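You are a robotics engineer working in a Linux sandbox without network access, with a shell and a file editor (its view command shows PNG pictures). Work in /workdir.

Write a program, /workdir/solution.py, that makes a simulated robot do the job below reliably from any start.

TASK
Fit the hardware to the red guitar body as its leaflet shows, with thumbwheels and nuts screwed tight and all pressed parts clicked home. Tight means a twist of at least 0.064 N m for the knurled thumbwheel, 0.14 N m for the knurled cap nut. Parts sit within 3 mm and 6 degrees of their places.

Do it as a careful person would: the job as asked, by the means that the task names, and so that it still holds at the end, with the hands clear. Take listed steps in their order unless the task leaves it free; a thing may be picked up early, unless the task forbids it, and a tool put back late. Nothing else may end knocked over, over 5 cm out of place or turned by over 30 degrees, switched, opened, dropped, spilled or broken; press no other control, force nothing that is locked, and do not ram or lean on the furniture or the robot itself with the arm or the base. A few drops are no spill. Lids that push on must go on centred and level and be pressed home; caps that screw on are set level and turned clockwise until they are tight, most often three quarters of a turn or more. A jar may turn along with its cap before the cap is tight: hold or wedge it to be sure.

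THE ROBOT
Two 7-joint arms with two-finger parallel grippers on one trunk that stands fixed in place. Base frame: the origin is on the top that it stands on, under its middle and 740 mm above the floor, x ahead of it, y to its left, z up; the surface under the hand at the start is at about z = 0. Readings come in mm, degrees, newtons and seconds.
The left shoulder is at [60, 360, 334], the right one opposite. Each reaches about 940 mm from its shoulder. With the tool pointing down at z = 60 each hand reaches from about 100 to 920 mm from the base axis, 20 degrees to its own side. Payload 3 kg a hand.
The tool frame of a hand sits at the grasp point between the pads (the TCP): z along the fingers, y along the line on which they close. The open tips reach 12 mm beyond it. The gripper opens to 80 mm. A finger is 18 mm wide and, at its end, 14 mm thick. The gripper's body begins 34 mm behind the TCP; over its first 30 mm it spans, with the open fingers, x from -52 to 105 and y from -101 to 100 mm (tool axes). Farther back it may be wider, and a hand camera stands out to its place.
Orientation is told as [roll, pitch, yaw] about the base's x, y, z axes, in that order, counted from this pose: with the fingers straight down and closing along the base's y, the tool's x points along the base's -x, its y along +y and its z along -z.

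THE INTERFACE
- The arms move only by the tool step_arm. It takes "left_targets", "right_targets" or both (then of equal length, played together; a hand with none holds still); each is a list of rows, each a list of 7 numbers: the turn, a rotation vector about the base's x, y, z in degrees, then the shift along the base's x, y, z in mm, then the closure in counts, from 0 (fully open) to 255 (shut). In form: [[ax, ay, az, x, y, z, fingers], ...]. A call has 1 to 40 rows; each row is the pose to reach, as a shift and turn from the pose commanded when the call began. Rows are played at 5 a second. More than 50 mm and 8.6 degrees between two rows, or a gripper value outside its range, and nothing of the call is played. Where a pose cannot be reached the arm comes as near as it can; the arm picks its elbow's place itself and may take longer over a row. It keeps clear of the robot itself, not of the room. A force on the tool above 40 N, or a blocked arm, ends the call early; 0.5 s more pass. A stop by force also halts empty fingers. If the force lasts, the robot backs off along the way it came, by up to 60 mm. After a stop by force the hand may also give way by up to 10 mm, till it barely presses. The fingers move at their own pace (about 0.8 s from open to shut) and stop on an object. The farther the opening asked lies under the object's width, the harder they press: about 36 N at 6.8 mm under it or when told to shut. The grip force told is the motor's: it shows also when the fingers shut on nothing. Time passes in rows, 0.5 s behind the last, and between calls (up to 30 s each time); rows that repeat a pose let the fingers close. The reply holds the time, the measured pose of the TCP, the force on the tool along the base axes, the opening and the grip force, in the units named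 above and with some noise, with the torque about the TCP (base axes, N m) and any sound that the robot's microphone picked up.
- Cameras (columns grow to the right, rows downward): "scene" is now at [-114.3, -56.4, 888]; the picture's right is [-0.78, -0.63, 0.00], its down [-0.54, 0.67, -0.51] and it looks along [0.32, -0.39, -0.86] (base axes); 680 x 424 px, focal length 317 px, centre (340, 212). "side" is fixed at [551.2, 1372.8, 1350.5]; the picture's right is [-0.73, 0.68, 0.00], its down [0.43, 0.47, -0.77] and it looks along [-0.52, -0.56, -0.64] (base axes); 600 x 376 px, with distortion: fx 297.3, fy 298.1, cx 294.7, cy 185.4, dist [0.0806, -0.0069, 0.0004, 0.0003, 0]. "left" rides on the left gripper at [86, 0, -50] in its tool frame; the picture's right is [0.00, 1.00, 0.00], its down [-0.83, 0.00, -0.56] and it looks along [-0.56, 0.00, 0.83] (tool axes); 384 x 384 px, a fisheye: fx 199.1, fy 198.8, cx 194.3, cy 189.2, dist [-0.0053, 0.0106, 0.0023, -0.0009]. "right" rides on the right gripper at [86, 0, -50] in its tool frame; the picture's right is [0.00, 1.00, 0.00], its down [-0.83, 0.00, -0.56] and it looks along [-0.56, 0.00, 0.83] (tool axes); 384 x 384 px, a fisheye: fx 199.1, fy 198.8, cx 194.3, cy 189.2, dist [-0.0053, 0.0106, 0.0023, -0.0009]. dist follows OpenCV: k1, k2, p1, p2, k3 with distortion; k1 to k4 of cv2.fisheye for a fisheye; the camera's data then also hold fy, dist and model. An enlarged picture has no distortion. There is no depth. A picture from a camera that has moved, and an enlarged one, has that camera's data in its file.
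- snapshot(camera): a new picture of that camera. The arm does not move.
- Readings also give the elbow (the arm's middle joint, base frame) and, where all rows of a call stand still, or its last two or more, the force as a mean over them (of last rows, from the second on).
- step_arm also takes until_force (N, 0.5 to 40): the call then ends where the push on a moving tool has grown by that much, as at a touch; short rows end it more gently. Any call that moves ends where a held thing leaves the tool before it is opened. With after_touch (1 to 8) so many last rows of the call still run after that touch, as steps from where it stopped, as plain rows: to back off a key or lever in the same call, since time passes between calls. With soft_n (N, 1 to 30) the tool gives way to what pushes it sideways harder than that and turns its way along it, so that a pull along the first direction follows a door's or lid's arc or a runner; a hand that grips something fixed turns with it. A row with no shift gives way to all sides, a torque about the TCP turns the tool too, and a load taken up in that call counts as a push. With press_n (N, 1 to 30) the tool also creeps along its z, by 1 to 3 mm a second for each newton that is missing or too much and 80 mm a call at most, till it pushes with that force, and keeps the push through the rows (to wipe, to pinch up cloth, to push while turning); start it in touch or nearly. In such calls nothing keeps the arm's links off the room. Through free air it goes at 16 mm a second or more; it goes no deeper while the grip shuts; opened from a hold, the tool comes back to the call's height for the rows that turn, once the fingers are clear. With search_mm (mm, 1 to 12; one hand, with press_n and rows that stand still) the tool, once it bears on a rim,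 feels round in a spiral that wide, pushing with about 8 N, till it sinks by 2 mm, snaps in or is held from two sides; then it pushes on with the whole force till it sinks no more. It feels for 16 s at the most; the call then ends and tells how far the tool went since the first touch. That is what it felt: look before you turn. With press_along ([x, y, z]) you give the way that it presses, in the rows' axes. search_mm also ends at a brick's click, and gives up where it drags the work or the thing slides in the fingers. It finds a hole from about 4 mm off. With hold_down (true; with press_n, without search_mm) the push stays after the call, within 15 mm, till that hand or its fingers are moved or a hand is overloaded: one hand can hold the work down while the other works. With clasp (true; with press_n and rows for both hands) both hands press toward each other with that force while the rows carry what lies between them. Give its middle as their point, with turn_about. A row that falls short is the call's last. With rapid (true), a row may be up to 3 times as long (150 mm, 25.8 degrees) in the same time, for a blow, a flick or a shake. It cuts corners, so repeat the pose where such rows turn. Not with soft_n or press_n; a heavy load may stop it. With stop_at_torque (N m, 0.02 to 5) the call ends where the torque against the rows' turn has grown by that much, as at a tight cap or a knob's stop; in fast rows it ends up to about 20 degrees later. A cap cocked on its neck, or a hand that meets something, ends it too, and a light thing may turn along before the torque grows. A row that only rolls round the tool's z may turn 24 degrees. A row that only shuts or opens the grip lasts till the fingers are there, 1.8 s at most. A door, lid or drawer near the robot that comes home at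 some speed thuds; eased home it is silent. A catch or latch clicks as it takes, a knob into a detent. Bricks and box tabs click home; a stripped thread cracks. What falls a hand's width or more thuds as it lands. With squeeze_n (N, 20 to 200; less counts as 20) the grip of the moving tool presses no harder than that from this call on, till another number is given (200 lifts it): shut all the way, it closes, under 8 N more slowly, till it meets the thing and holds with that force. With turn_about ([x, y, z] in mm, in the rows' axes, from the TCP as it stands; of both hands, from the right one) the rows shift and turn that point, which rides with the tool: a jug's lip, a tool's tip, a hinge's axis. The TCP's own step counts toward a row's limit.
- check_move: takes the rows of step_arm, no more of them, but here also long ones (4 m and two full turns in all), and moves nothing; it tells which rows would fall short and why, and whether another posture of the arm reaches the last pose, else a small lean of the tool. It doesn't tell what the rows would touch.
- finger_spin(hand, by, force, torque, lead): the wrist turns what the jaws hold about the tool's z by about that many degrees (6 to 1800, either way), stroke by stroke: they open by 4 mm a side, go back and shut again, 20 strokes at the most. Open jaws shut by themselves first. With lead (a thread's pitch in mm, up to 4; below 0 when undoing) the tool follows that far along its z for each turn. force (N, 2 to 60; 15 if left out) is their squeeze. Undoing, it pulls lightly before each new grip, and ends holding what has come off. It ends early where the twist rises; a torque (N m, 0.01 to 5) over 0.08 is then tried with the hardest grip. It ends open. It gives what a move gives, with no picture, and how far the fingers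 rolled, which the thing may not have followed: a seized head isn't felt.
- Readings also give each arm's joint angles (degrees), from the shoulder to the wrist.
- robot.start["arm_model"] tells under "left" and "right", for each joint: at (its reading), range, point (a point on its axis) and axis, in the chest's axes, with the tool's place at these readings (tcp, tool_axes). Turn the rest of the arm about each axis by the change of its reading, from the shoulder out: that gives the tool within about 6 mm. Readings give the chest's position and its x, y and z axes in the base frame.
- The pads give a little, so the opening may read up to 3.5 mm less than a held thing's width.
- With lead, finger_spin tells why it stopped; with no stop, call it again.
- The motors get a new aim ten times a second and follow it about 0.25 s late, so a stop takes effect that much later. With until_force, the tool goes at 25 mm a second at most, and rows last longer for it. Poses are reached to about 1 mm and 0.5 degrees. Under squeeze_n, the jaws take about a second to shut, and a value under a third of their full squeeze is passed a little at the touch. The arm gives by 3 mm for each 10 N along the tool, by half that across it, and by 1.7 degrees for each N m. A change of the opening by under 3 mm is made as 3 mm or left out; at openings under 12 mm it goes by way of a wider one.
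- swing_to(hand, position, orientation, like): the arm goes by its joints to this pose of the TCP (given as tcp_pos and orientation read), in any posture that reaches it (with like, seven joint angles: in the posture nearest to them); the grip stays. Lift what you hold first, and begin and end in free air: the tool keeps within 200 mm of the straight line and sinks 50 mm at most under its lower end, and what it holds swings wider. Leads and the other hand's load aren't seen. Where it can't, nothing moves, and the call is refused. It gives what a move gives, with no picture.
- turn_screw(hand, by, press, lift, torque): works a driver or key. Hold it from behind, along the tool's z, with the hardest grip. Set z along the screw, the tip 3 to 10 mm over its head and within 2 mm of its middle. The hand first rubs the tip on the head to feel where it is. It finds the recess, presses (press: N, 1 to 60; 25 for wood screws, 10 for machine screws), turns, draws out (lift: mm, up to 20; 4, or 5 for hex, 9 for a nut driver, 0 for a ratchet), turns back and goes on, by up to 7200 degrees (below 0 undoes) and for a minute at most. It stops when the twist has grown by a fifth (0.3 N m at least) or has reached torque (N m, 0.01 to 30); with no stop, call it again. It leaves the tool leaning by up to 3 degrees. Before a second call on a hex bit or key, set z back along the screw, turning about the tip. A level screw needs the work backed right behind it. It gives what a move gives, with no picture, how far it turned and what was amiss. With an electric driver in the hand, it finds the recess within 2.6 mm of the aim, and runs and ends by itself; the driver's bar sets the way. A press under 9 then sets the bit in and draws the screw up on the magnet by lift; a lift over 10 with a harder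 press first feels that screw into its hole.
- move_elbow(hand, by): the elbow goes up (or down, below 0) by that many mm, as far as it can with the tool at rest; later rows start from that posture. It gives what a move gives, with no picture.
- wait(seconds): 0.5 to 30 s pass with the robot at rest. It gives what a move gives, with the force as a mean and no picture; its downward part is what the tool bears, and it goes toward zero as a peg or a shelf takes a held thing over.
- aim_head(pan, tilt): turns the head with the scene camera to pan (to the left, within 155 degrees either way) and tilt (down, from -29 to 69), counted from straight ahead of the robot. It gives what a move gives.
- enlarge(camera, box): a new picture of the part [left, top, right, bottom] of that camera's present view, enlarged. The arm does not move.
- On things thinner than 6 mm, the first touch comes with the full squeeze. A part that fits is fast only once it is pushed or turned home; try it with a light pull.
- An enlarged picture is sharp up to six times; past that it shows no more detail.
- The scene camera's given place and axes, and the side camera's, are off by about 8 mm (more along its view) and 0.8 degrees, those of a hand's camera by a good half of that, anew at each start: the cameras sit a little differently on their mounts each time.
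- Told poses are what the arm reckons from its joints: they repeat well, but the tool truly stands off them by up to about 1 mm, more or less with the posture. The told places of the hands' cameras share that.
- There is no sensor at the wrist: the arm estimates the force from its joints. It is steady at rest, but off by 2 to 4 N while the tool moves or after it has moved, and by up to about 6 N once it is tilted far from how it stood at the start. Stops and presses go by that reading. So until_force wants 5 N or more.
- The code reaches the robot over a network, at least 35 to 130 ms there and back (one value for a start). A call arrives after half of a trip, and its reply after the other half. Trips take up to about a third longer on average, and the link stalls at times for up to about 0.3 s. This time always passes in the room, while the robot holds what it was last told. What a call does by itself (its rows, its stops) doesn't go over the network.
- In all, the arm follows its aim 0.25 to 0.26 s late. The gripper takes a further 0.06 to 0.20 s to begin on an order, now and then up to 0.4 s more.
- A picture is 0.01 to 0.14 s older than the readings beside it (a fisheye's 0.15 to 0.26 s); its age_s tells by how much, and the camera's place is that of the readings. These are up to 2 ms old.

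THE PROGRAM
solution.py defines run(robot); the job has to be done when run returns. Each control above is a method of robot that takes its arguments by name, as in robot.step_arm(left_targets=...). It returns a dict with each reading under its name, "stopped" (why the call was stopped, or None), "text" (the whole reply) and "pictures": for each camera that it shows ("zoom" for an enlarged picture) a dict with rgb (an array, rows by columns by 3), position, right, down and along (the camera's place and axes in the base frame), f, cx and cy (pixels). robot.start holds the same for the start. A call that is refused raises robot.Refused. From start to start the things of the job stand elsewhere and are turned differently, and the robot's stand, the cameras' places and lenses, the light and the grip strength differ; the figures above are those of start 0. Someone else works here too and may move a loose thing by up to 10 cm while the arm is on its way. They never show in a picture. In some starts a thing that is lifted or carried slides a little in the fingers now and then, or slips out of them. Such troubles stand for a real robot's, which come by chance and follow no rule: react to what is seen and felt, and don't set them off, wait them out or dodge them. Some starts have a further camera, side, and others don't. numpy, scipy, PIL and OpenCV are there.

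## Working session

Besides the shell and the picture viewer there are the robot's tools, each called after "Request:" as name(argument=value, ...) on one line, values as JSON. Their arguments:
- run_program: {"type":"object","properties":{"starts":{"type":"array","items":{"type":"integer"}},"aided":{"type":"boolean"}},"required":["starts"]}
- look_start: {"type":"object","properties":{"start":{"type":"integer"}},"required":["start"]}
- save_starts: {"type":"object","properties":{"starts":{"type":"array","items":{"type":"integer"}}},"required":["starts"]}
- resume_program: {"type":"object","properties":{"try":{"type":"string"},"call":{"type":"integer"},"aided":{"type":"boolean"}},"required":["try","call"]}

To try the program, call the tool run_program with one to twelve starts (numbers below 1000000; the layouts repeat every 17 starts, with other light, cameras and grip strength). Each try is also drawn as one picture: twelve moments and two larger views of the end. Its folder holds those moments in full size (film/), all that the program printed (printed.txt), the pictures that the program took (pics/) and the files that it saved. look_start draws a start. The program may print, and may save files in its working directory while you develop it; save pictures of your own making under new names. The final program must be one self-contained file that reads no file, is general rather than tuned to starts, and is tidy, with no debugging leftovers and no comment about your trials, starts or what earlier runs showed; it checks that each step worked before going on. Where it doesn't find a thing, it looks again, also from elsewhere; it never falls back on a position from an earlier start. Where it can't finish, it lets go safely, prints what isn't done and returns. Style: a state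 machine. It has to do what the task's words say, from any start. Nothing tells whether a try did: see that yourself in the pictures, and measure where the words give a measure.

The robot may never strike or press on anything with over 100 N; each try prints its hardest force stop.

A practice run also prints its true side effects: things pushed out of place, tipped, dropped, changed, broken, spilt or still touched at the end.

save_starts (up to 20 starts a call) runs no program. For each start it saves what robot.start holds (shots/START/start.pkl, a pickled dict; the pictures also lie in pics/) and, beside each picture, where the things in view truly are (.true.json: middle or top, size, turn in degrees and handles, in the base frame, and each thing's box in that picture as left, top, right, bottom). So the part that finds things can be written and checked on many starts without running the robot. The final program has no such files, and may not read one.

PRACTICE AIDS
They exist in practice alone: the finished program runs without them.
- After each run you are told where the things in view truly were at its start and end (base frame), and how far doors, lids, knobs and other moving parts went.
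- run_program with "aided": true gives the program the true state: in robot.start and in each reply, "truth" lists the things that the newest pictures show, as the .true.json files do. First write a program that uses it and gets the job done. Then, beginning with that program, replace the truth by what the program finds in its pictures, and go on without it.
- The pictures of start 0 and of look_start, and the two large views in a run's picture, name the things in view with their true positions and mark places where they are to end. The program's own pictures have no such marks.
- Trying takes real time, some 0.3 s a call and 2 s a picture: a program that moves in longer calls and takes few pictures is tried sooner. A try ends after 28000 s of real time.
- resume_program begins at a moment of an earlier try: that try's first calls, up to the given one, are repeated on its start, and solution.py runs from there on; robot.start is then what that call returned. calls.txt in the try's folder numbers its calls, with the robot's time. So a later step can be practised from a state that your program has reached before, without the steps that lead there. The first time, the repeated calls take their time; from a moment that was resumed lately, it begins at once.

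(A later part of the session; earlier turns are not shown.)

Request:
run_program(starts=[620,621,622,626,627,616,618,628,614,617,619,623])

```text
start 620: the program ran to its end; ended at 2926 s after 1896 calls; force stops 0; side effects: none; picture: runs/042_start620/film.png
truly, at the start (base frame, mm): gold pickup middle [233.0, 151.0, 10.0], turned 17.0 degrees; black pickup middle [143.0, 86.0, 10.0], turned -49.0 degrees; preamp battery middle [183.0, -48.0, 9.0], turned 81.0 degrees; guitar bridge middle [360.0, -530.0, 8.0], turned -175.0 degrees; gold tailpiece middle [194.0, -227.0, 7.0], turned -123.0 degrees; cream pickup ring middle [401.0, 97.0, 18.0], turned -121.0 degrees; cream pickup ring middle [357.0, 25.0, 18.0], turned -121.0 degrees; white pickguard middle [462.0, 13.0, 16.0], turned -121.0 degrees; four-pot control panel middle [203.0, -631.0, 15.0], turned 52.0 degrees; black control knob middle [142.0, -458.0, 9.0], turned -11.0 degrees; black control knob middle [504.0, -477.0, 9.0], turned -42.0 degrees; black control knob middle [242.0, -471.0, 9.0], turned -40.0 degrees; black control knob middle [674.0, -535.0, 9.0], turned -49.0 degrees; toggle switch middle [524.0, -266.0, 19.0], turned 132.0 degrees; orange switch cap middle [422.0, -608.0, 31.0], turned -90.0 degrees; gold output jack middle [661.0, -666.0, 13.0], turned -95.0 degrees
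truly, at the end (base frame, mm): gold pickup middle [381.0, -209.0, 48.0], turned -90.0 degrees; black pickup middle [380.0, -298.0, 48.0], turned 90.0 degrees; guitar bridge middle [380.0, -341.0, 68.0], turned 90.0 degrees; gold tailpiece middle [380.0, -387.0, 57.0], turned 90.0 degrees; cream pickup ring middle [380.0, -297.0, 54.0], turned 90.0 degrees; cream pickup ring middle [380.0, -209.0, 54.0], turned 90.0 degrees; white pickguard middle [301.0, -217.0, 57.0], turned -90.0 degrees; four-pot control panel middle [288.0, -363.0, 52.0], turned -90.0 degrees; black control knob middle [288.0, -306.0, 64.0], turned -117.0 degrees; black control knob middle [288.0, -420.0, 64.0], turned 109.0 degrees; black control knob middle [288.0, -344.0, 64.0], turned 39.0 degrees; black control knob middle [288.0, -382.0, 64.0], turned 88.0 degrees; toggle switch middle [468.0, -150.0, 54.0], turned 120.0 degrees; orange switch cap middle [468.0, -150.0, 70.0], turned -75.0 degrees; gold output jack middle [338.0, -440.0, 48.0], turned 86.0 degrees; knurled cap nut middle [421.0, -387.0, 70.0], turned -56.0 degrees
done 20/20, setbacks 1, 2926 s, real 3652, cpu 94

start 621: the program ran to its end; ended at 3228 s after 2083 calls; force stops 0; side effects: none; picture: runs/042_start621/film.png
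truly, at the start (base frame, mm): gold pickup middle [188.0, 61.0, 10.0], turned -107.0 degrees; black pickup middle [98.0, -106.0, 10.0], turned -132.0 degrees; preamp battery middle [611.0, -16.0, 9.0], turned -142.0 degrees; guitar bridge middle [279.0, -632.0, 8.0], turned -95.0 degrees; gold tailpiece middle [285.0, -690.0, 7.0], turned -90.0 degrees; cream pickup ring middle [385.0, -8.0, 18.0], turned -90.0 degrees; cream pickup ring middle [385.0, -92.0, 18.0], turned -90.0 degrees; white pickguard middle [481.0, -48.0, 16.0], turned -90.0 degrees; four-pot control panel middle [283.0, -762.0, 15.0], turned 22.0 degrees; black control knob middle [147.0, -542.0, 9.0], turned 2.0 degrees; black control knob middle [581.0, -643.0, 9.0], turned 132.0 degrees; black control knob middle [541.0, -637.0, 9.0], turned -91.0 degrees; black control knob middle [511.0, -588.0, 9.0], turned 18.0 degrees; toggle switch middle [197.0, -584.0, 19.0], turned -97.0 degrees; gold output jack middle [507.0, -751.0, 13.0], turned 160.0 degrees; knurled thumbwheel middle [231.0, -310.0, 4.0], turned 169.0 degrees
truly, at the end (base frame, mm): gold pickup middle [380.0, -309.0, 48.0], turned -90.0 degrees; black pickup middle [380.0, -398.0, 48.0], turned -90.0 degrees; preamp battery middle [302.0, -320.0, 43.0], turned -89.0 degrees; guitar bridge middle [380.0, -441.0, 68.0], turned 90.0 degrees; gold tailpiece middle [380.0, -487.0, 57.0], turned -90.0 degrees; cream pickup ring middle [380.0, -309.0, 54.0], turned 90.0 degrees; cream pickup ring middle [380.0, -397.0, 54.0], turned -90.0 degrees; white pickguard middle [301.0, -317.0, 57.0], turned -90.0 degrees; four-pot control panel middle [288.0, -463.0, 52.0], turned -90.0 degrees; black control knob middle [288.0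, -406.0, 64.0], turned 119.0 degrees; black control knob middle [288.0, -444.0, 64.0], turned -167.0 degrees; black control knob middle [288.0, -520.0, 64.0], turned 59.0 degrees; black control knob middle [288.0, -482.0, 64.0], turned 153.0 degrees; toggle switch middle [468.0, -250.0, 54.0], turned -134.0 degrees; orange switch cap middle [468.0, -250.0, 70.0], turned 112.0 degrees; gold output jack middle [338.0, -540.0, 48.0], turned 148.0 degrees
done 20/20, setbacks 1, 3228 s, real 3950, cpu 115

start 622: the program ran to its end; ended at 3550 s after 2300 calls; force stops 0; side effects: none; picture: runs/042_start622/film.png
truly, at the start (base frame, mm): gold pickup middle [112.0, 189.0, 10.0], turned 87.0 degrees; black pickup middle [153.0, 22.0, 10.0], turned -112.0 degrees; preamp battery middle [425.0, -86.0, 9.0], turned -102.0 degrees; guitar bridge middle [189.0, -396.0, 8.0], turned 27.0 degrees; gold tailpiece middle [210.0, -244.0, 7.0], turned 51.0 degrees; cream pickup ring middle [380.0, 129.0, 18.0], turned -109.0 degrees; cream pickup ring middle [353.0, 49.0, 18.0], turned -109.0 degrees; white pickguard middle [458.0, 61.0, 16.0], turned -109.0 degrees; four-pot control panel middle [238.0, -659.0, 15.0], turned 1.0 degrees; black control knob middle [579.0, -536.0, 9.0], turned -90.0 degrees; black control knob middle [250.0, -474.0, 9.0], turned -105.0 degrees; black control knob middle [514.0, -461.0, 9.0], turned -99.0 degrees; black control knob middle [191.0, -607.0, 9.0], turned 40.0 degrees; toggle switch middle [525.0, -594.0, 19.0], turned 11.0 degrees; orange switch cap middle [442.0, -636.0, 31.0], turned -93.0 degrees; gold output jack middle [367.0, -589.0, 13.0], turned -81.0 degrees
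truly, at the end (base frame, mm): gold pickup middle [381.0, -209.0, 48.0], turned -90.0 degrees; black pickup middle [381.0, -297.0, 48.0], turned 90.0 degrees; preamp battery middle [301.0, -219.0, 43.0], turned -90.0 degrees; guitar bridge middle [380.0, -341.0, 68.0], turned -90.0 degrees; gold tailpiece middle [380.0, -387.0, 57.0], turned 90.0 degrees; cream pickup ring middle [380.0, -209.0, 54.0], turned 90.0 degrees; cream pickup ring middle [380.0, -297.0, 54.0], turned 90.0 degrees; white pickguard middle [301.0, -217.0, 57.0], turned -90.0 degrees; four-pot control panel middle [288.0, -363.0, 52.0], turned -90.0 degrees; black control knob middle [288.0, -420.0, 64.0], turned 60.0 degrees; black control knob middle [288.0, -344.0, 64.0], turned 1.0 degrees; black control knob middle [288.0, -382.0, 64.0], turned 40.0 degrees; black control knob middle [288.0, -306.0, 64.0], turned 85.0 degrees; toggle switch middle [468.0, -150.0, 54.0], turned 0.0 degrees; orange switch cap middle [468.0, -150.0, 70.0], turned -78.0 degrees; gold output jack middle [338.0, -440.0, 48.0], turned 124.0 degrees
done 20/20, setbacks 2, 3550 s, real 4677, cpu 246

start 626: the program ran to its end; ended at 4418 s after 2948 calls; force stops 0; side effects: none; picture: runs/042_start626/film.png
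truly, at the start (base frame, mm): gold pickup middle [165.0, -236.0, 10.0], turned -48.0 degrees; black pickup middle [191.0, -56.0, 10.0], turned 169.0 degrees; preamp battery middle [254.0, -17.0, 9.0], turned 95.0 degrees; guitar bridge middle [158.0, -463.0, 8.0], turned -23.0 degrees; gold tailpiece middle [117.0, -577.0, 7.0], turned 156.0 degrees; cream pickup ring middle [407.0, -16.0, 18.0], turned -97.0 degrees; cream pickup ring middle [397.0, -100.0, 18.0], turned -97.0 degrees; white pickguard middle [497.0, -67.0, 16.0], turned -97.0 degrees; four-pot control panel middle [229.0, -766.0, 15.0], turned 163.0 degrees; black control knob middle [522.0, -382.0, 9.0], turned 37.0 degrees; black control knob middle [284.0, -605.0, 9.0], turned -29.0 degrees; black control knob middle [666.0, -782.0, 9.0], turned 64.0 degrees; black control knob middle [214.0, -679.0, 9.0], turned 126.0 degrees; toggle switch middle [438.0, -783.0, 19.0], turned -113.0 degrees; orange switch cap middle [369.0, -754.0, 31.0], turned -92.0 degrees; gold output jack middle [469.0, -644.0, 13.0], turned -167.0 degrees
truly, at the end (base frame, mm): gold pickup middle [630.0, 3.0, 10.0], turned 149.0 degrees; black pickup middle [191.0, -56.0, 10.0], turned 169.0 degrees; preamp battery middle [254.0, -17.0, 9.0], turned 95.0 degrees; guitar bridge middle [571.0, -705.0, 8.0], turned -115.0 degrees; gold tailpiece middle [380.0, -487.0, 57.0], turned 90.0 degrees; cream pickup ring middle [407.0, -16.0, 18.0], turned -97.0 degrees; cream pickup ring middle [397.0, -100.0, 18.0], turned -97.0 degrees; white pickguard middle [497.0, -67.0, 16.0], turned -97.0 degrees; four-pot control panel middle [230.0, -768.0, 15.0], turned 165.0 degrees; black control knob middle [151.0, 63.0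, 9.0], turned -150.0 degrees; black control knob middle [284.0, -605.0, 9.0], turned -29.0 degrees; black control knob middle [290.0, -677.0, 9.0], turned 42.0 degrees; black control knob middle [214.0, -679.0, 9.0], turned 126.0 degrees; toggle switch middle [438.0, -783.0, 19.0], turned -113.0 degrees; orange switch cap middle [369.0, -754.0, 31.0], turned -92.0 degrees; gold output jack middle [510.0, -716.0, 13.0], turned -83.0 degrees
done 3/20, setbacks 2, 4418 s, real 5277, cpu 545

start 627: the program ran to its end; ended at 3304 s after 2092 calls; force stops 1, the hardest at 40 N; side effects: none; picture: runs/042_start627/film.png
truly, at the start (base frame, mm): gold pickup middle [221.0, 4.0, 10.0], turned -28.0 degrees; black pickup middle [165.0, -194.0, 10.0], turned -134.0 degrees; preamp battery middle [194.0, -324.0, 9.0], turned 125.0 degrees; guitar bridge middle [555.0, -659.0, 8.0], turned 0.0 degrees; gold tailpiece middle [61.0, -586.0, 7.0], turned -81.0 degrees; cream pickup ring middle [387.0, 1.0, 18.0], turned -72.0 degrees; cream pickup ring middle [412.0, -79.0, 18.0], turned -72.0 degrees; white pickguard middle [490.0, -8.0, 16.0], turned -72.0 degrees; four-pot control panel middle [320.0, -760.0, 15.0], turned 0.0 degrees; black control knob middle [270.0, -570.0, 9.0], turned -73.0 degrees; black control knob middle [502.0, -563.0, 9.0], turned -22.0 degrees; toggle switch middle [370.0, -644.0, 19.0], turned -22.0 degrees; gold output jack middle [694.0, -738.0, 13.0], turned -94.0 degrees; knurled thumbwheel middle [540.0, -745.0, 4.0], turned -11.0 degrees; knurled cap nut middle [504.0, -177.0, 8.0], turned -144.0 degrees; knurled thumbwheel middle [403.0, -812.0, 4.0], turned 104.0 degrees
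truly, at the end (base frame, mm): gold pickup middle [381.0, -309.0, 48.0], turned -90.0 degrees; black pickup middle [380.0, -397.0, 48.0], turned -90.0 degrees; guitar bridge middle [380.0, -444.0, 73.0], turned -90.0 degrees; gold tailpiece middle [380.0, -488.0, 57.0], turned -90.0 degrees; cream pickup ring middle [380.0, -309.0, 54.0], turned 90.0 degrees; cream pickup ring middle [380.0, -397.0, 54.0], turned -90.0 degrees; white pickguard middle [301.0, -317.0, 57.0], turned -90.0 degrees; four-pot control panel middle [288.0, -463.0, 52.0], turned -90.0 degrees; black control knob middle [288.0, -406.0, 64.0], turned 65.0 degrees; black control knob middle [288.0, -482.0, 64.0], turned 21.0 degrees; black control knob middle [288.0, -444.0, 64.0], turned -131.0 degrees; toggle switch middle [468.0, -250.0, 54.0], turned -20.0 degrees; orange switch cap middle [468.0, -250.0, 70.0], turned -30.0 degrees; gold output jack middle [338.0, -540.0, 48.0], turned 149.0 degrees; knurled thumbwheel middle [417.0, -441.0, 57.0], turned 8.0 degrees; knurled cap nut middle [339.0, -487.0, 70.0], turned -63.0 degrees
done 20/20, setbacks 1, 3304 s, real 4075, cpu 136

start 616: the program ran to its end; ended at 4502 s after 2751 calls; force stops 1, the hardest at 45 N; side effects: none; picture: runs/042_start616/film.png
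truly, at the start (base frame, mm): gold pickup middle [45.0, -220.0, 10.0], turned -35.0 degrees; black pickup middle [147.0, -233.0, 10.0], turned -7.0 degrees; preamp battery middle [312.0, 6.0, 9.0], turned 164.0 degrees; guitar bridge middle [367.0, -692.0, 8.0], turned 179.0 degrees; gold tailpiece middle [216.0, -760.0, 7.0], turned -99.0 degrees; cream pickup ring middle [343.0, -102.0, 18.0], turned -75.0 degrees; cream pickup ring middle [366.0, -183.0, 18.0], turned -75.0 degrees; white pickguard middle [446.0, -115.0, 16.0], turned -75.0 degrees; four-pot control panel middle [192.0, -823.0, 15.0], turned 180.0 degrees; black control knob middle [454.0, -406.0, 9.0], turned 51.0 degrees; black control knob middle [363.0, -829.0, 9.0], turned -87.0 degrees; black control knob middle [492.0, -721.0, 9.0], turned -35.0 degrees; black control knob middle [323.0, -707.0, 9.0], turned -7.0 degrees; toggle switch middle [108.0, -518.0, 19.0], turned 127.0 degrees; gold output jack middle [224.0, -663.0, 13.0], turned -100.0 degrees; knurled thumbwheel middle [65.0, -589.0, 4.0], turned -127.0 degrees
truly, at the end (base frame, mm): gold pickup middle [331.0, -359.0, 48.0], turned -90.0 degrees; black pickup middle [330.0, -446.0, 48.0], turned -90.0 degrees; preamp battery middle [253.0, -369.0, 43.0], turned -90.0 degrees; guitar bridge middle [330.0, -491.0, 68.0], turned -90.0 degrees; gold tailpiece middle [330.0, -537.0, 57.0], turned 90.0 degrees; cream pickup ring middle [348.0, -119.0, 18.0], turned -71.0 degrees; cream pickup ring middle [366.0, -181.0, 18.0], turned -74.0 degrees; white pickguard middle [260.0, -369.0, 59.0], turned -77.0 degrees; four-pot control panel middle [192.0, -823.0, 15.0], turned 180.0 degrees; black control knob middle [600.0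, -86.0, 9.0], turned 21.0 degrees; toggle switch middle [322.0, -768.0, 19.0], turned -128.0 degrees; knurled cap nut middle [371.0, -537.0, 70.0], turned -34.0 degrees; bass pickup leaflet middle [506.0, 262.0, 133.0], turned -90.0 degrees; long gold pole piece middle [293.0, 84.0, 17.0], turned -90.0 degrees; long gold pole piece middle [293.0, 126.0, 17.0], turned -90.0 degrees; short silver pole piece middle [253.0, 84.0, 16.0], turned -90.0 degrees
done 9/20, setbacks 5, 4502 s, real 5559, cpu 583

start 618: the program ran to its end; ended at 4410 s after 2726 calls; force stops 2, the hardest at 40 N; side effects: none; picture: runs/042_start618/film.png
truly, at the start (base frame, mm): gold pickup middle [160.0, -240.0, 10.0], turned 12.0 degrees; black pickup middle [106.0, -115.0, 10.0], turned -39.0 degrees; preamp battery middle [180.0, 88.0, 9.0], turned -23.0 degrees; guitar bridge middle [237.0, -523.0, 8.0], turned 146.0 degrees; gold tailpiece middle [670.0, -636.0, 7.0], turned -20.0 degrees; cream pickup ring middle [435.0, 95.0, 18.0], turned -80.0 degrees; cream pickup ring middle [449.0, 12.0, 18.0], turned -80.0 degrees; white pickguard middle [536.0, 72.0, 16.0], turned -80.0 degrees; four-pot control panel middle [80.0, -591.0, 15.0], turned 171.0 degrees; black control knob middle [511.0, -666.0, 9.0], turned 134.0 degrees; black control knob middle [442.0, -501.0, 9.0], turned -86.0 degrees; black control knob middle [656.0, -528.0, 9.0], turned 133.0 degrees; black control knob middle [403.0, -581.0, 9.0], turned -104.0 degrees; toggle switch middle [315.0, -593.0, 19.0], turned 61.0 degrees; orange switch cap middle [457.0, -655.0, 31.0], turned -90.0 degrees; gold output jack middle [306.0, -682.0, 13.0], turned 164.0 degrees
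truly, at the end (base frame, mm): gold pickup middle [380.0, -210.0, 48.0], turned 90.0 degrees; black pickup middle [380.0, -298.0, 48.0], turned -90.0 degrees; preamp battery middle [302.0, -219.0, 43.0], turned -90.0 degrees; guitar bridge middle [380.0, -341.0, 68.0], turned -90.0 degrees; gold tailpiece middle [380.0, -387.0, 57.0], turned 90.0 degrees; cream pickup ring middle [380.0, -209.0, 54.0], turned 90.0 degrees; cream pickup ring middle [380.0, -297.0, 54.0], turned -90.0 degrees; white pickguard middle [301.0, -217.0, 58.0], turned -90.0 degrees; four-pot control panel middle [590.0, -577.0, 15.0], turned 179.0 degrees; black control knob middle [511.0, -666.0, 9.0], turned 134.0 degrees; black control knob middle [442.0, -501.0, 9.0], turned -86.0 degrees; black control knob middle [630.0, -657.0, 9.0], turned 8.0 degrees; black control knob middle [403.0, -581.0, 9.0], turned -104.0 degrees; toggle switch middle [468.0, -150.0, 54.0], turned 70.0 degrees; orange switch cap middle [457.0, -655.0, 31.0], turned -90.0 degrees; gold output jack middle [306.0, -682.0, 13.0], turned 164.0 degrees
done 13/20, setbacks 4, 4410 s, real 5592, cpu 592

start 628: the program ran to its end; ended at 3121 s after 1981 calls; force stops 0; side effects: none; picture: runs/042_start628/film.png
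truly, at the start (base frame, mm): gold pickup middle [126.0, -90.0, 10.0], turned -89.0 degrees; black pickup middle [209.0, -410.0, 10.0], turned 169.0 degrees; preamp battery middle [231.0, -263.0, 9.0], turned 40.0 degrees; guitar bridge middle [126.0, -589.0, 8.0], turned -69.0 degrees; gold tailpiece middle [156.0, -778.0, 7.0], turned 51.0 degrees; cream pickup ring middle [385.0, -108.0, 18.0], turned -90.0 degrees; cream pickup ring middle [385.0, -192.0, 18.0], turned -90.0 degrees; white pickguard middle [481.0, -148.0, 16.0], turned -90.0 degrees; four-pot control panel middle [320.0, -860.0, 15.0], turned 0.0 degrees; black control knob middle [565.0, -814.0, 9.0], turned -150.0 degrees; black control knob middle [562.0, -749.0, 9.0], turned -51.0 degrees; black control knob middle [355.0, -740.0, 9.0], turned -60.0 degrees; toggle switch middle [221.0, -693.0, 19.0], turned -133.0 degrees; gold output jack middle [262.0, -808.0, 13.0], turned -151.0 degrees; knurled thumbwheel middle [316.0, -915.0, 4.0], turned 164.0 degrees; knurled cap nut middle [552.0, -109.0, 8.0], turned 179.0 degrees
truly, at the end (base frame, mm): gold pickup middle [381.0, -408.0, 48.0], turned -90.0 degrees; black pickup middle [380.0, -498.0, 48.0], turned 90.0 degrees; preamp battery middle [302.0, -419.0, 43.0], turned -90.0 degrees; guitar bridge middle [380.0, -541.0, 68.0], turned 90.0 degrees; gold tailpiece middle [380.0, -587.0, 57.0], turned -90.0 degrees; cream pickup ring middle [380.0, -409.0, 54.0], turned 90.0 degrees; cream pickup ring middle [380.0, -497.0, 54.0], turned -90.0 degrees; white pickguard middle [301.0, -417.0, 57.0], turned -90.0 degrees; four-pot control panel middle [288.0, -563.0, 52.0], turned -90.0 degrees; black control knob middle [288.0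, -582.0, 64.0], turned 120.0 degrees; black control knob middle [288.0, -544.0, 64.0], turned 127.0 degrees; black control knob middle [288.0, -620.0, 64.0], turned 2.0 degrees; black control knob middle [288.0, -506.0, 64.0], turned 10.0 degrees; toggle switch middle [468.0, -350.0, 54.0], turned -121.0 degrees; orange switch cap middle [468.0, -350.0, 70.0], turned -102.0 degrees; gold output jack middle [338.0, -640.0, 48.0], turned -150.0 degrees
done 20/20, setbacks 2, 3121 s, real 3943, cpu 205

start 614: the program ran to its end; ended at 3281 s after 2112 calls; force stops 0; side effects: none; picture: runs/042_start614/film.png
truly, at the start (base frame, mm): gold pickup middle [203.0, 67.0, 10.0], turned 9.0 degrees; black pickup middle [144.0, -94.0, 10.0], turned 173.0 degrees; preamp battery middle [132.0, 50.0, 9.0], turned -137.0 degrees; guitar bridge middle [116.0, -474.0, 8.0], turned 150.0 degrees; gold tailpiece middle [304.0, -390.0, 7.0], turned 97.0 degrees; cream pickup ring middle [386.0, 212.0, 18.0], turned -88.0 degrees; cream pickup ring middle [389.0, 128.0, 18.0], turned -88.0 degrees; white pickguard middle [484.0, 176.0, 16.0], turned -88.0 degrees; four-pot control panel middle [321.0, -540.0, 15.0], turned -178.0 degrees; black control knob middle [222.0, -303.0, 9.0], turned 152.0 degrees; black control knob middle [565.0, -516.0, 9.0], turned -4.0 degrees; black control knob middle [505.0, -306.0, 9.0], turned 44.0 degrees; black control knob middle [556.0, -463.0, 9.0], turned 38.0 degrees; toggle switch middle [115.0, -248.0, 19.0], turned -108.0 degrees; orange switch cap middle [492.0, -489.0, 31.0], turned -77.0 degrees; gold output jack middle [256.0, -444.0, 13.0], turned -15.0 degrees
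truly, at the end (base frame, mm): gold pickup middle [381.0, -58.0, 48.0], turned -90.0 degrees; black pickup middle [380.0, -147.0, 48.0], turned 90.0 degrees; preamp battery middle [302.0, -69.0, 43.0], turned -90.0 degrees; guitar bridge middle [380.0, -191.0, 68.0], turned 90.0 degrees; gold tailpiece middle [380.0, -237.0, 57.0], turned 90.0 degrees; cream pickup ring middle [380.0, -59.0, 54.0], turned -90.0 degrees; cream pickup ring middle [380.0, -147.0, 54.0], turned -90.0 degrees; white pickguard middle [301.0, -67.0, 57.0], turned -90.0 degrees; four-pot control panel middle [288.0, -213.0, 53.0], turned 90.0 degrees; black control knob middle [288.0, -156.0, 65.0], turned 120.0 degrees; black control knob middle [288.0, -194.0, 65.0], turned -5.0 degrees; black control knob middle [288.0, -270.0, 65.0], turned -131.0 degrees; black control knob middle [288.0, -232.0, 65.0], turned -97.0 degrees; toggle switch middle [468.0, 0.0, 54.0], turned -120.0 degrees; orange switch cap middle [468.0, 0.0, 70.0], turned -56.0 degrees; gold output jack middle [338.0, -290.0, 48.0], turned 164.0 degrees
done 20/20, setbacks 0, 3281 s, real 4388, cpu 262

start 617: the program ran to its end; ended at 3095 s after 2009 calls; force stops 0; side effects: none; picture: runs/042_start617/film.png
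truly, at the start (base frame, mm): gold pickup middle [153.0, 92.0, 10.0], turned -156.0 degrees; black pickup middle [403.0, 199.0, 10.0], turned -14.0 degrees; preamp battery middle [177.0, -64.0, 9.0], turned 112.0 degrees; guitar bridge middle [213.0, -434.0, 8.0], turned 180.0 degrees; gold tailpiece middle [186.0, -603.0, 7.0], turned 102.0 degrees; cream pickup ring middle [345.0, 48.0, 18.0], turned -99.0 degrees; cream pickup ring middle [332.0, -35.0, 18.0], turned -99.0 degrees; white pickguard middle [434.0, -7.0, 16.0], turned -99.0 degrees; four-pot control panel middle [298.0, -666.0, 15.0], turned 5.0 degrees; black control knob middle [505.0, -578.0, 9.0], turned 64.0 degrees; black control knob middle [255.0, -477.0, 9.0], turned -66.0 degrees; black control knob middle [346.0, -564.0, 9.0], turned -165.0 degrees; black control knob middle [313.0, -519.0, 9.0], turned -145.0 degrees; toggle switch middle [599.0, -600.0, 19.0], turned -151.0 degrees; orange switch cap middle [449.0, -626.0, 31.0], turned -89.0 degrees; gold output jack middle [537.0, -682.0, 13.0], turned -108.0 degrees
truly, at the end (base frame, mm): gold pickup middle [381.0, -209.0, 48.0], turned 90.0 degrees; black pickup middle [381.0, -297.0, 48.0], turned 90.0 degrees; preamp battery middle [303.0, -219.0, 43.0], turned -90.0 degrees; guitar bridge middle [380.0, -341.0, 68.0], turned -90.0 degrees; gold tailpiece middle [380.0, -387.0, 57.0], turned 90.0 degrees; cream pickup ring middle [380.0, -209.0, 54.0], turned 90.0 degrees; cream pickup ring middle [380.0, -297.0, 54.0], turned 90.0 degrees; white pickguard middle [301.0, -217.0, 57.0], turned -90.0 degrees; four-pot control panel middle [288.0, -363.0, 52.0], turned -90.0 degrees; black control knob middle [288.0,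 -420.0, 64.0], turned -145.0 degrees; black control knob middle [288.0, -344.0, 64.0], turned -22.0 degrees; black control knob middle [288.0, -382.0, 64.0], turned 119.0 degrees; black control knob middle [288.0, -306.0, 64.0], turned 169.0 degrees; toggle switch middle [468.0, -150.0, 54.0], turned -150.0 degrees; orange switch cap middle [468.0, -150.0, 70.0], turned 31.0 degrees; gold output jack middle [338.0, -440.0, 48.0], turned 0.0 degrees
done 20/20, setbacks 1, 3095 s, real 4062, cpu 160

start 619: the program ran to its end; ended at 3624 s after 2397 calls; force stops 1, the hardest at 40 N; side effects: none; picture: runs/042_start619/film.png
truly, at the start (base frame, mm): gold pickup middle [192.0, 50.0, 10.0], turned -114.0 degrees; black pickup middle [166.0, -208.0, 10.0], turned -50.0 degrees; preamp battery middle [306.0, -136.0, 9.0], turned 23.0 degrees; guitar bridge middle [197.0, -422.0, 8.0], turned -22.0 degrees; gold tailpiece middle [126.0, -620.0, 7.0], turned -163.0 degrees; cream pickup ring middle [446.0, 28.0, 18.0], turned -110.0 degrees; cream pickup ring middle [417.0, -51.0, 18.0], turned -110.0 degrees; white pickguard middle [523.0, -42.0, 16.0], turned -110.0 degrees; four-pot control panel middle [315.0, -748.0, 15.0], turned 3.0 degrees; black control knob middle [327.0, -582.0, 9.0], turned -94.0 degrees; black control knob middle [463.0, -575.0, 9.0], turned 75.0 degrees; black control knob middle [575.0, -690.0, 9.0], turned -67.0 degrees; toggle switch middle [678.0, -762.0, 19.0], turned 127.0 degrees; gold output jack middle [367.0, -644.0, 13.0], turned -80.0 degrees; knurled thumbwheel middle [184.0, -776.0, 4.0], turned -46.0 degrees; knurled cap nut middle [635.0, 2.0, 8.0], turned 4.0 degrees
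truly, at the end (base frame, mm): gold pickup middle [381.0, -309.0, 48.0], turned 90.0 degrees; black pickup middle [381.0, -398.0, 48.0], turned -90.0 degrees; preamp battery middle [301.0, -318.0, 43.0], turned -90.0 degrees; guitar bridge middle [380.0, -441.0, 68.0], turned 90.0 degrees; gold tailpiece middle [380.0, -488.0, 57.0], turned 90.0 degrees; cream pickup ring middle [380.0, -309.0, 54.0], turned 89.0 degrees; cream pickup ring middle [380.0, -397.0, 54.0], turned 90.0 degrees; white pickguard middle [301.0, -317.0, 57.0], turned -90.0 degrees; four-pot control panel middle [288.0, -463.0, 52.0], turned -90.0 degrees; black control knob middle [288.0, -444.0, 64.0], turned 61.0 degrees; black control knob middle [288.0, -520.0, 64.0], turned 54.0 degrees; black control knob middle [288.0, -406.0, 64.0], turned 25.0 degrees; toggle switch middle [468.0, -250.0, 54.0], turned 120.0 degrees; orange switch cap middle [468.0, -250.0, 70.0], turned -118.0 degrees; knurled cap nut middle [421.0, -487.0, 70.0], turned 17.0 degrees; knurled cap nut middle [339.0, -487.0, 70.0], turned 18.0 degrees
done 20/20, setbacks 6, 3624 s, real 4569, cpu 307

start 623: the program did not end by itself; ended at 988 s after 662 calls; force stops 0; side effects: gb tail is still touched; picture: runs/042_start623/film.png
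truly, at the start (base frame, mm): gold pickup middle [417.0, 357.0, 10.0], turned 179.0 degrees; black pickup middle [159.0, 250.0, 10.0], turned -73.0 degrees; preamp battery middle [217.0, -4.0, 9.0], turned -106.0 degrees; guitar bridge middle [187.0, -94.0, 8.0], turned -89.0 degrees; gold tailpiece middle [100.0, -187.0, 7.0], turned 46.0 degrees; cream pickup ring middle [334.0, 241.0, 18.0], turned -92.0 degrees; cream pickup ring middle [331.0, 157.0, 18.0], turned -92.0 degrees; white pickguard middle [428.0, 198.0, 16.0], turned -92.0 degrees; four-pot control panel middle [312.0, -403.0, 15.0], turned 171.0 degrees; black control knob middle [526.0, -262.0, 9.0], turned 43.0 degrees; black control knob middle [514.0, -52.0, 9.0], turned -101.0 degrees; black control knob middle [230.0, -483.0, 9.0], turned -132.0 degrees; black control knob middle [410.0, -313.0, 9.0], turned -47.0 degrees; toggle switch middle [320.0, -328.0, 19.0], turned 20.0 degrees; orange switch cap middle [483.0, -467.0, 31.0], turned -83.0 degrees; gold output jack middle [568.0, -399.0, 13.0], turned 58.0 degrees
truly, at the end (base frame, mm): gold pickup middle [372.0, 344.0, 10.0], turned -90.0 degrees; black pickup middle [233.0, 204.0, 10.0], turned 0.0 degrees; preamp battery middle [217.0, -4.0, 9.0], turned -106.0 degrees; guitar bridge middle [187.0, -94.0, 8.0], turned -89.0 degrees; gold tailpiece middle [481.0, 16.0, 161.0], turned 135.0 degrees; cream pickup ring middle [334.0, 241.0, 18.0], turned -92.0 degrees; cream pickup ring middle [331.0, 157.0, 18.0], turned -92.0 degrees; white pickguard middle [428.0, 198.0, 16.0], turned -92.0 degrees; four-pot control panel middle [391.0, -417.0, 15.0], turned 120.0 degrees; black control knob middle [610.0, -457.0, 9.0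], turned -55.0 degrees; black control knob middle [530.0, 60.0, 9.0], turned -122.0 degrees; black control knob middle [230.0, -483.0, 9.0], turned -132.0 degrees; black control knob middle [410.0, -313.0, 9.0], turned -47.0 degrees; toggle switch middle [320.0, -328.0, 19.0], turned 20.0 degrees; orange switch cap middle [483.0, -467.0, 31.0], turned -83.0 degrees; gold output jack middle [568.0, -399.0, 13.0], turned 58.0 degrees
```

```bash
cd /workdir; tail -n 12 runs/042_start623/log.txt | cut -c1-200; tail -n 5 runs/042_start623/tap.txt | cut -c1-250; cat runs/042_start623/printed.txt | tail -20; tail -3 runs/042_start623/calls.txt | cut -c1-200; ls -l --time-style=full-iso runs/042_start623/log.txt runs/042_start6*/printed.txt | awk '{print $7,$9}'
```

```text
  [650 972s cpu137] STROKE [527.  21.][-0. 44.] c198 tilt18
      #661 see_held d [ 0.06 -0.05 -0.24 -0.02 -0.01  0.07] 1.12
      #662 examine d [-0.35 -0.4  -0.   -0.   -0.    0.  ] 1.12
      #662 examine d [-0.33  0.11  0.    0.   -0.    0.  ] 0.18
      #662 examine d [ 0.05 -0.93  0.    0.   -0.    0.  ] 0.29
      #662 examine d [ 0.16  0.09  0.   -0.    0.   -0.  ] 0.08
      #662 examine d [ 0.02 -0.    0.   -0.   -0.    0.  ] 0.20
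      #662 examine d [0.03 0.02 0.   0.   0.   0.  ] 0.15
      #662 examine d [-0.03 -0.43  0.    0.    0.   -0.  ] 0.23
      #662 examine d [ 0.42  0.14  0.   -0.    0.    0.  ] 0.07
      #662 examine d [-0.26  0.82  0.    0.    0.    0.  ] 0.10
      #662 examine d [ 0.09  0.33  0.   -0.   -0.    0.  ] 0.13
658 985s swing_to like=[23.9, 0.6, 26.5, 132.2, -12.2, 41.4, -197.6] -> [410.9, 40.7, 254.0] F[2.0, -1.1, -2.5] gap18.5 q[20, 0, 30, 132, -12, 42, -198] 
659 986s swing_to like=[29.3, 9.9, 12.6, 127.6, -3.1, 42.8, -181.0] -> [465.8, 1.4, 199.3] F[2.8, -2.6, -1.1] gap18.5 q[30, 10, 12, 128, -3, 43, -181] 
660 987s wait seconds=0.5 -> [465.6, 1.5, 199.0] F[2.8, -2.3, -1.3] gap18.5 q[30, 10, 12, 128, -3, 43, -181] 
661 enlarge camera=right box=[107, 104, 292, 289] 
662 enlarge camera=right box=[140, 23, 254, 137] 
660 987.2 s wait
661 987.4 s enlarge
662 987.5 s enlarge
02:58:31.733135774 runs/042_start614/printed.txt
03:18:44.700505195 runs/042_start616/printed.txt
02:53:05.373742136 runs/042_start617/printed.txt
03:19:50.516507601 runs/042_start618/printed.txt
03:02:57.252676138 runs/042_start619/printed.txt
02:46:51.999126951 runs/042_start620/printed.txt
02:51:55.561368118 runs/042_start621/printed.txt
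03:03:21.872873400 runs/042_start622/printed.txt
02:08:30.812351181 runs/042_start623/log.txt
01:45:59.601216561 runs/042_start623/printed.txt
03:13:21.428493380 runs/042_start626/printed.txt
02:54:37.635291907 runs/042_start627/printed.txt
02:52:22.627319464 runs/042_start628/printed.txt
```

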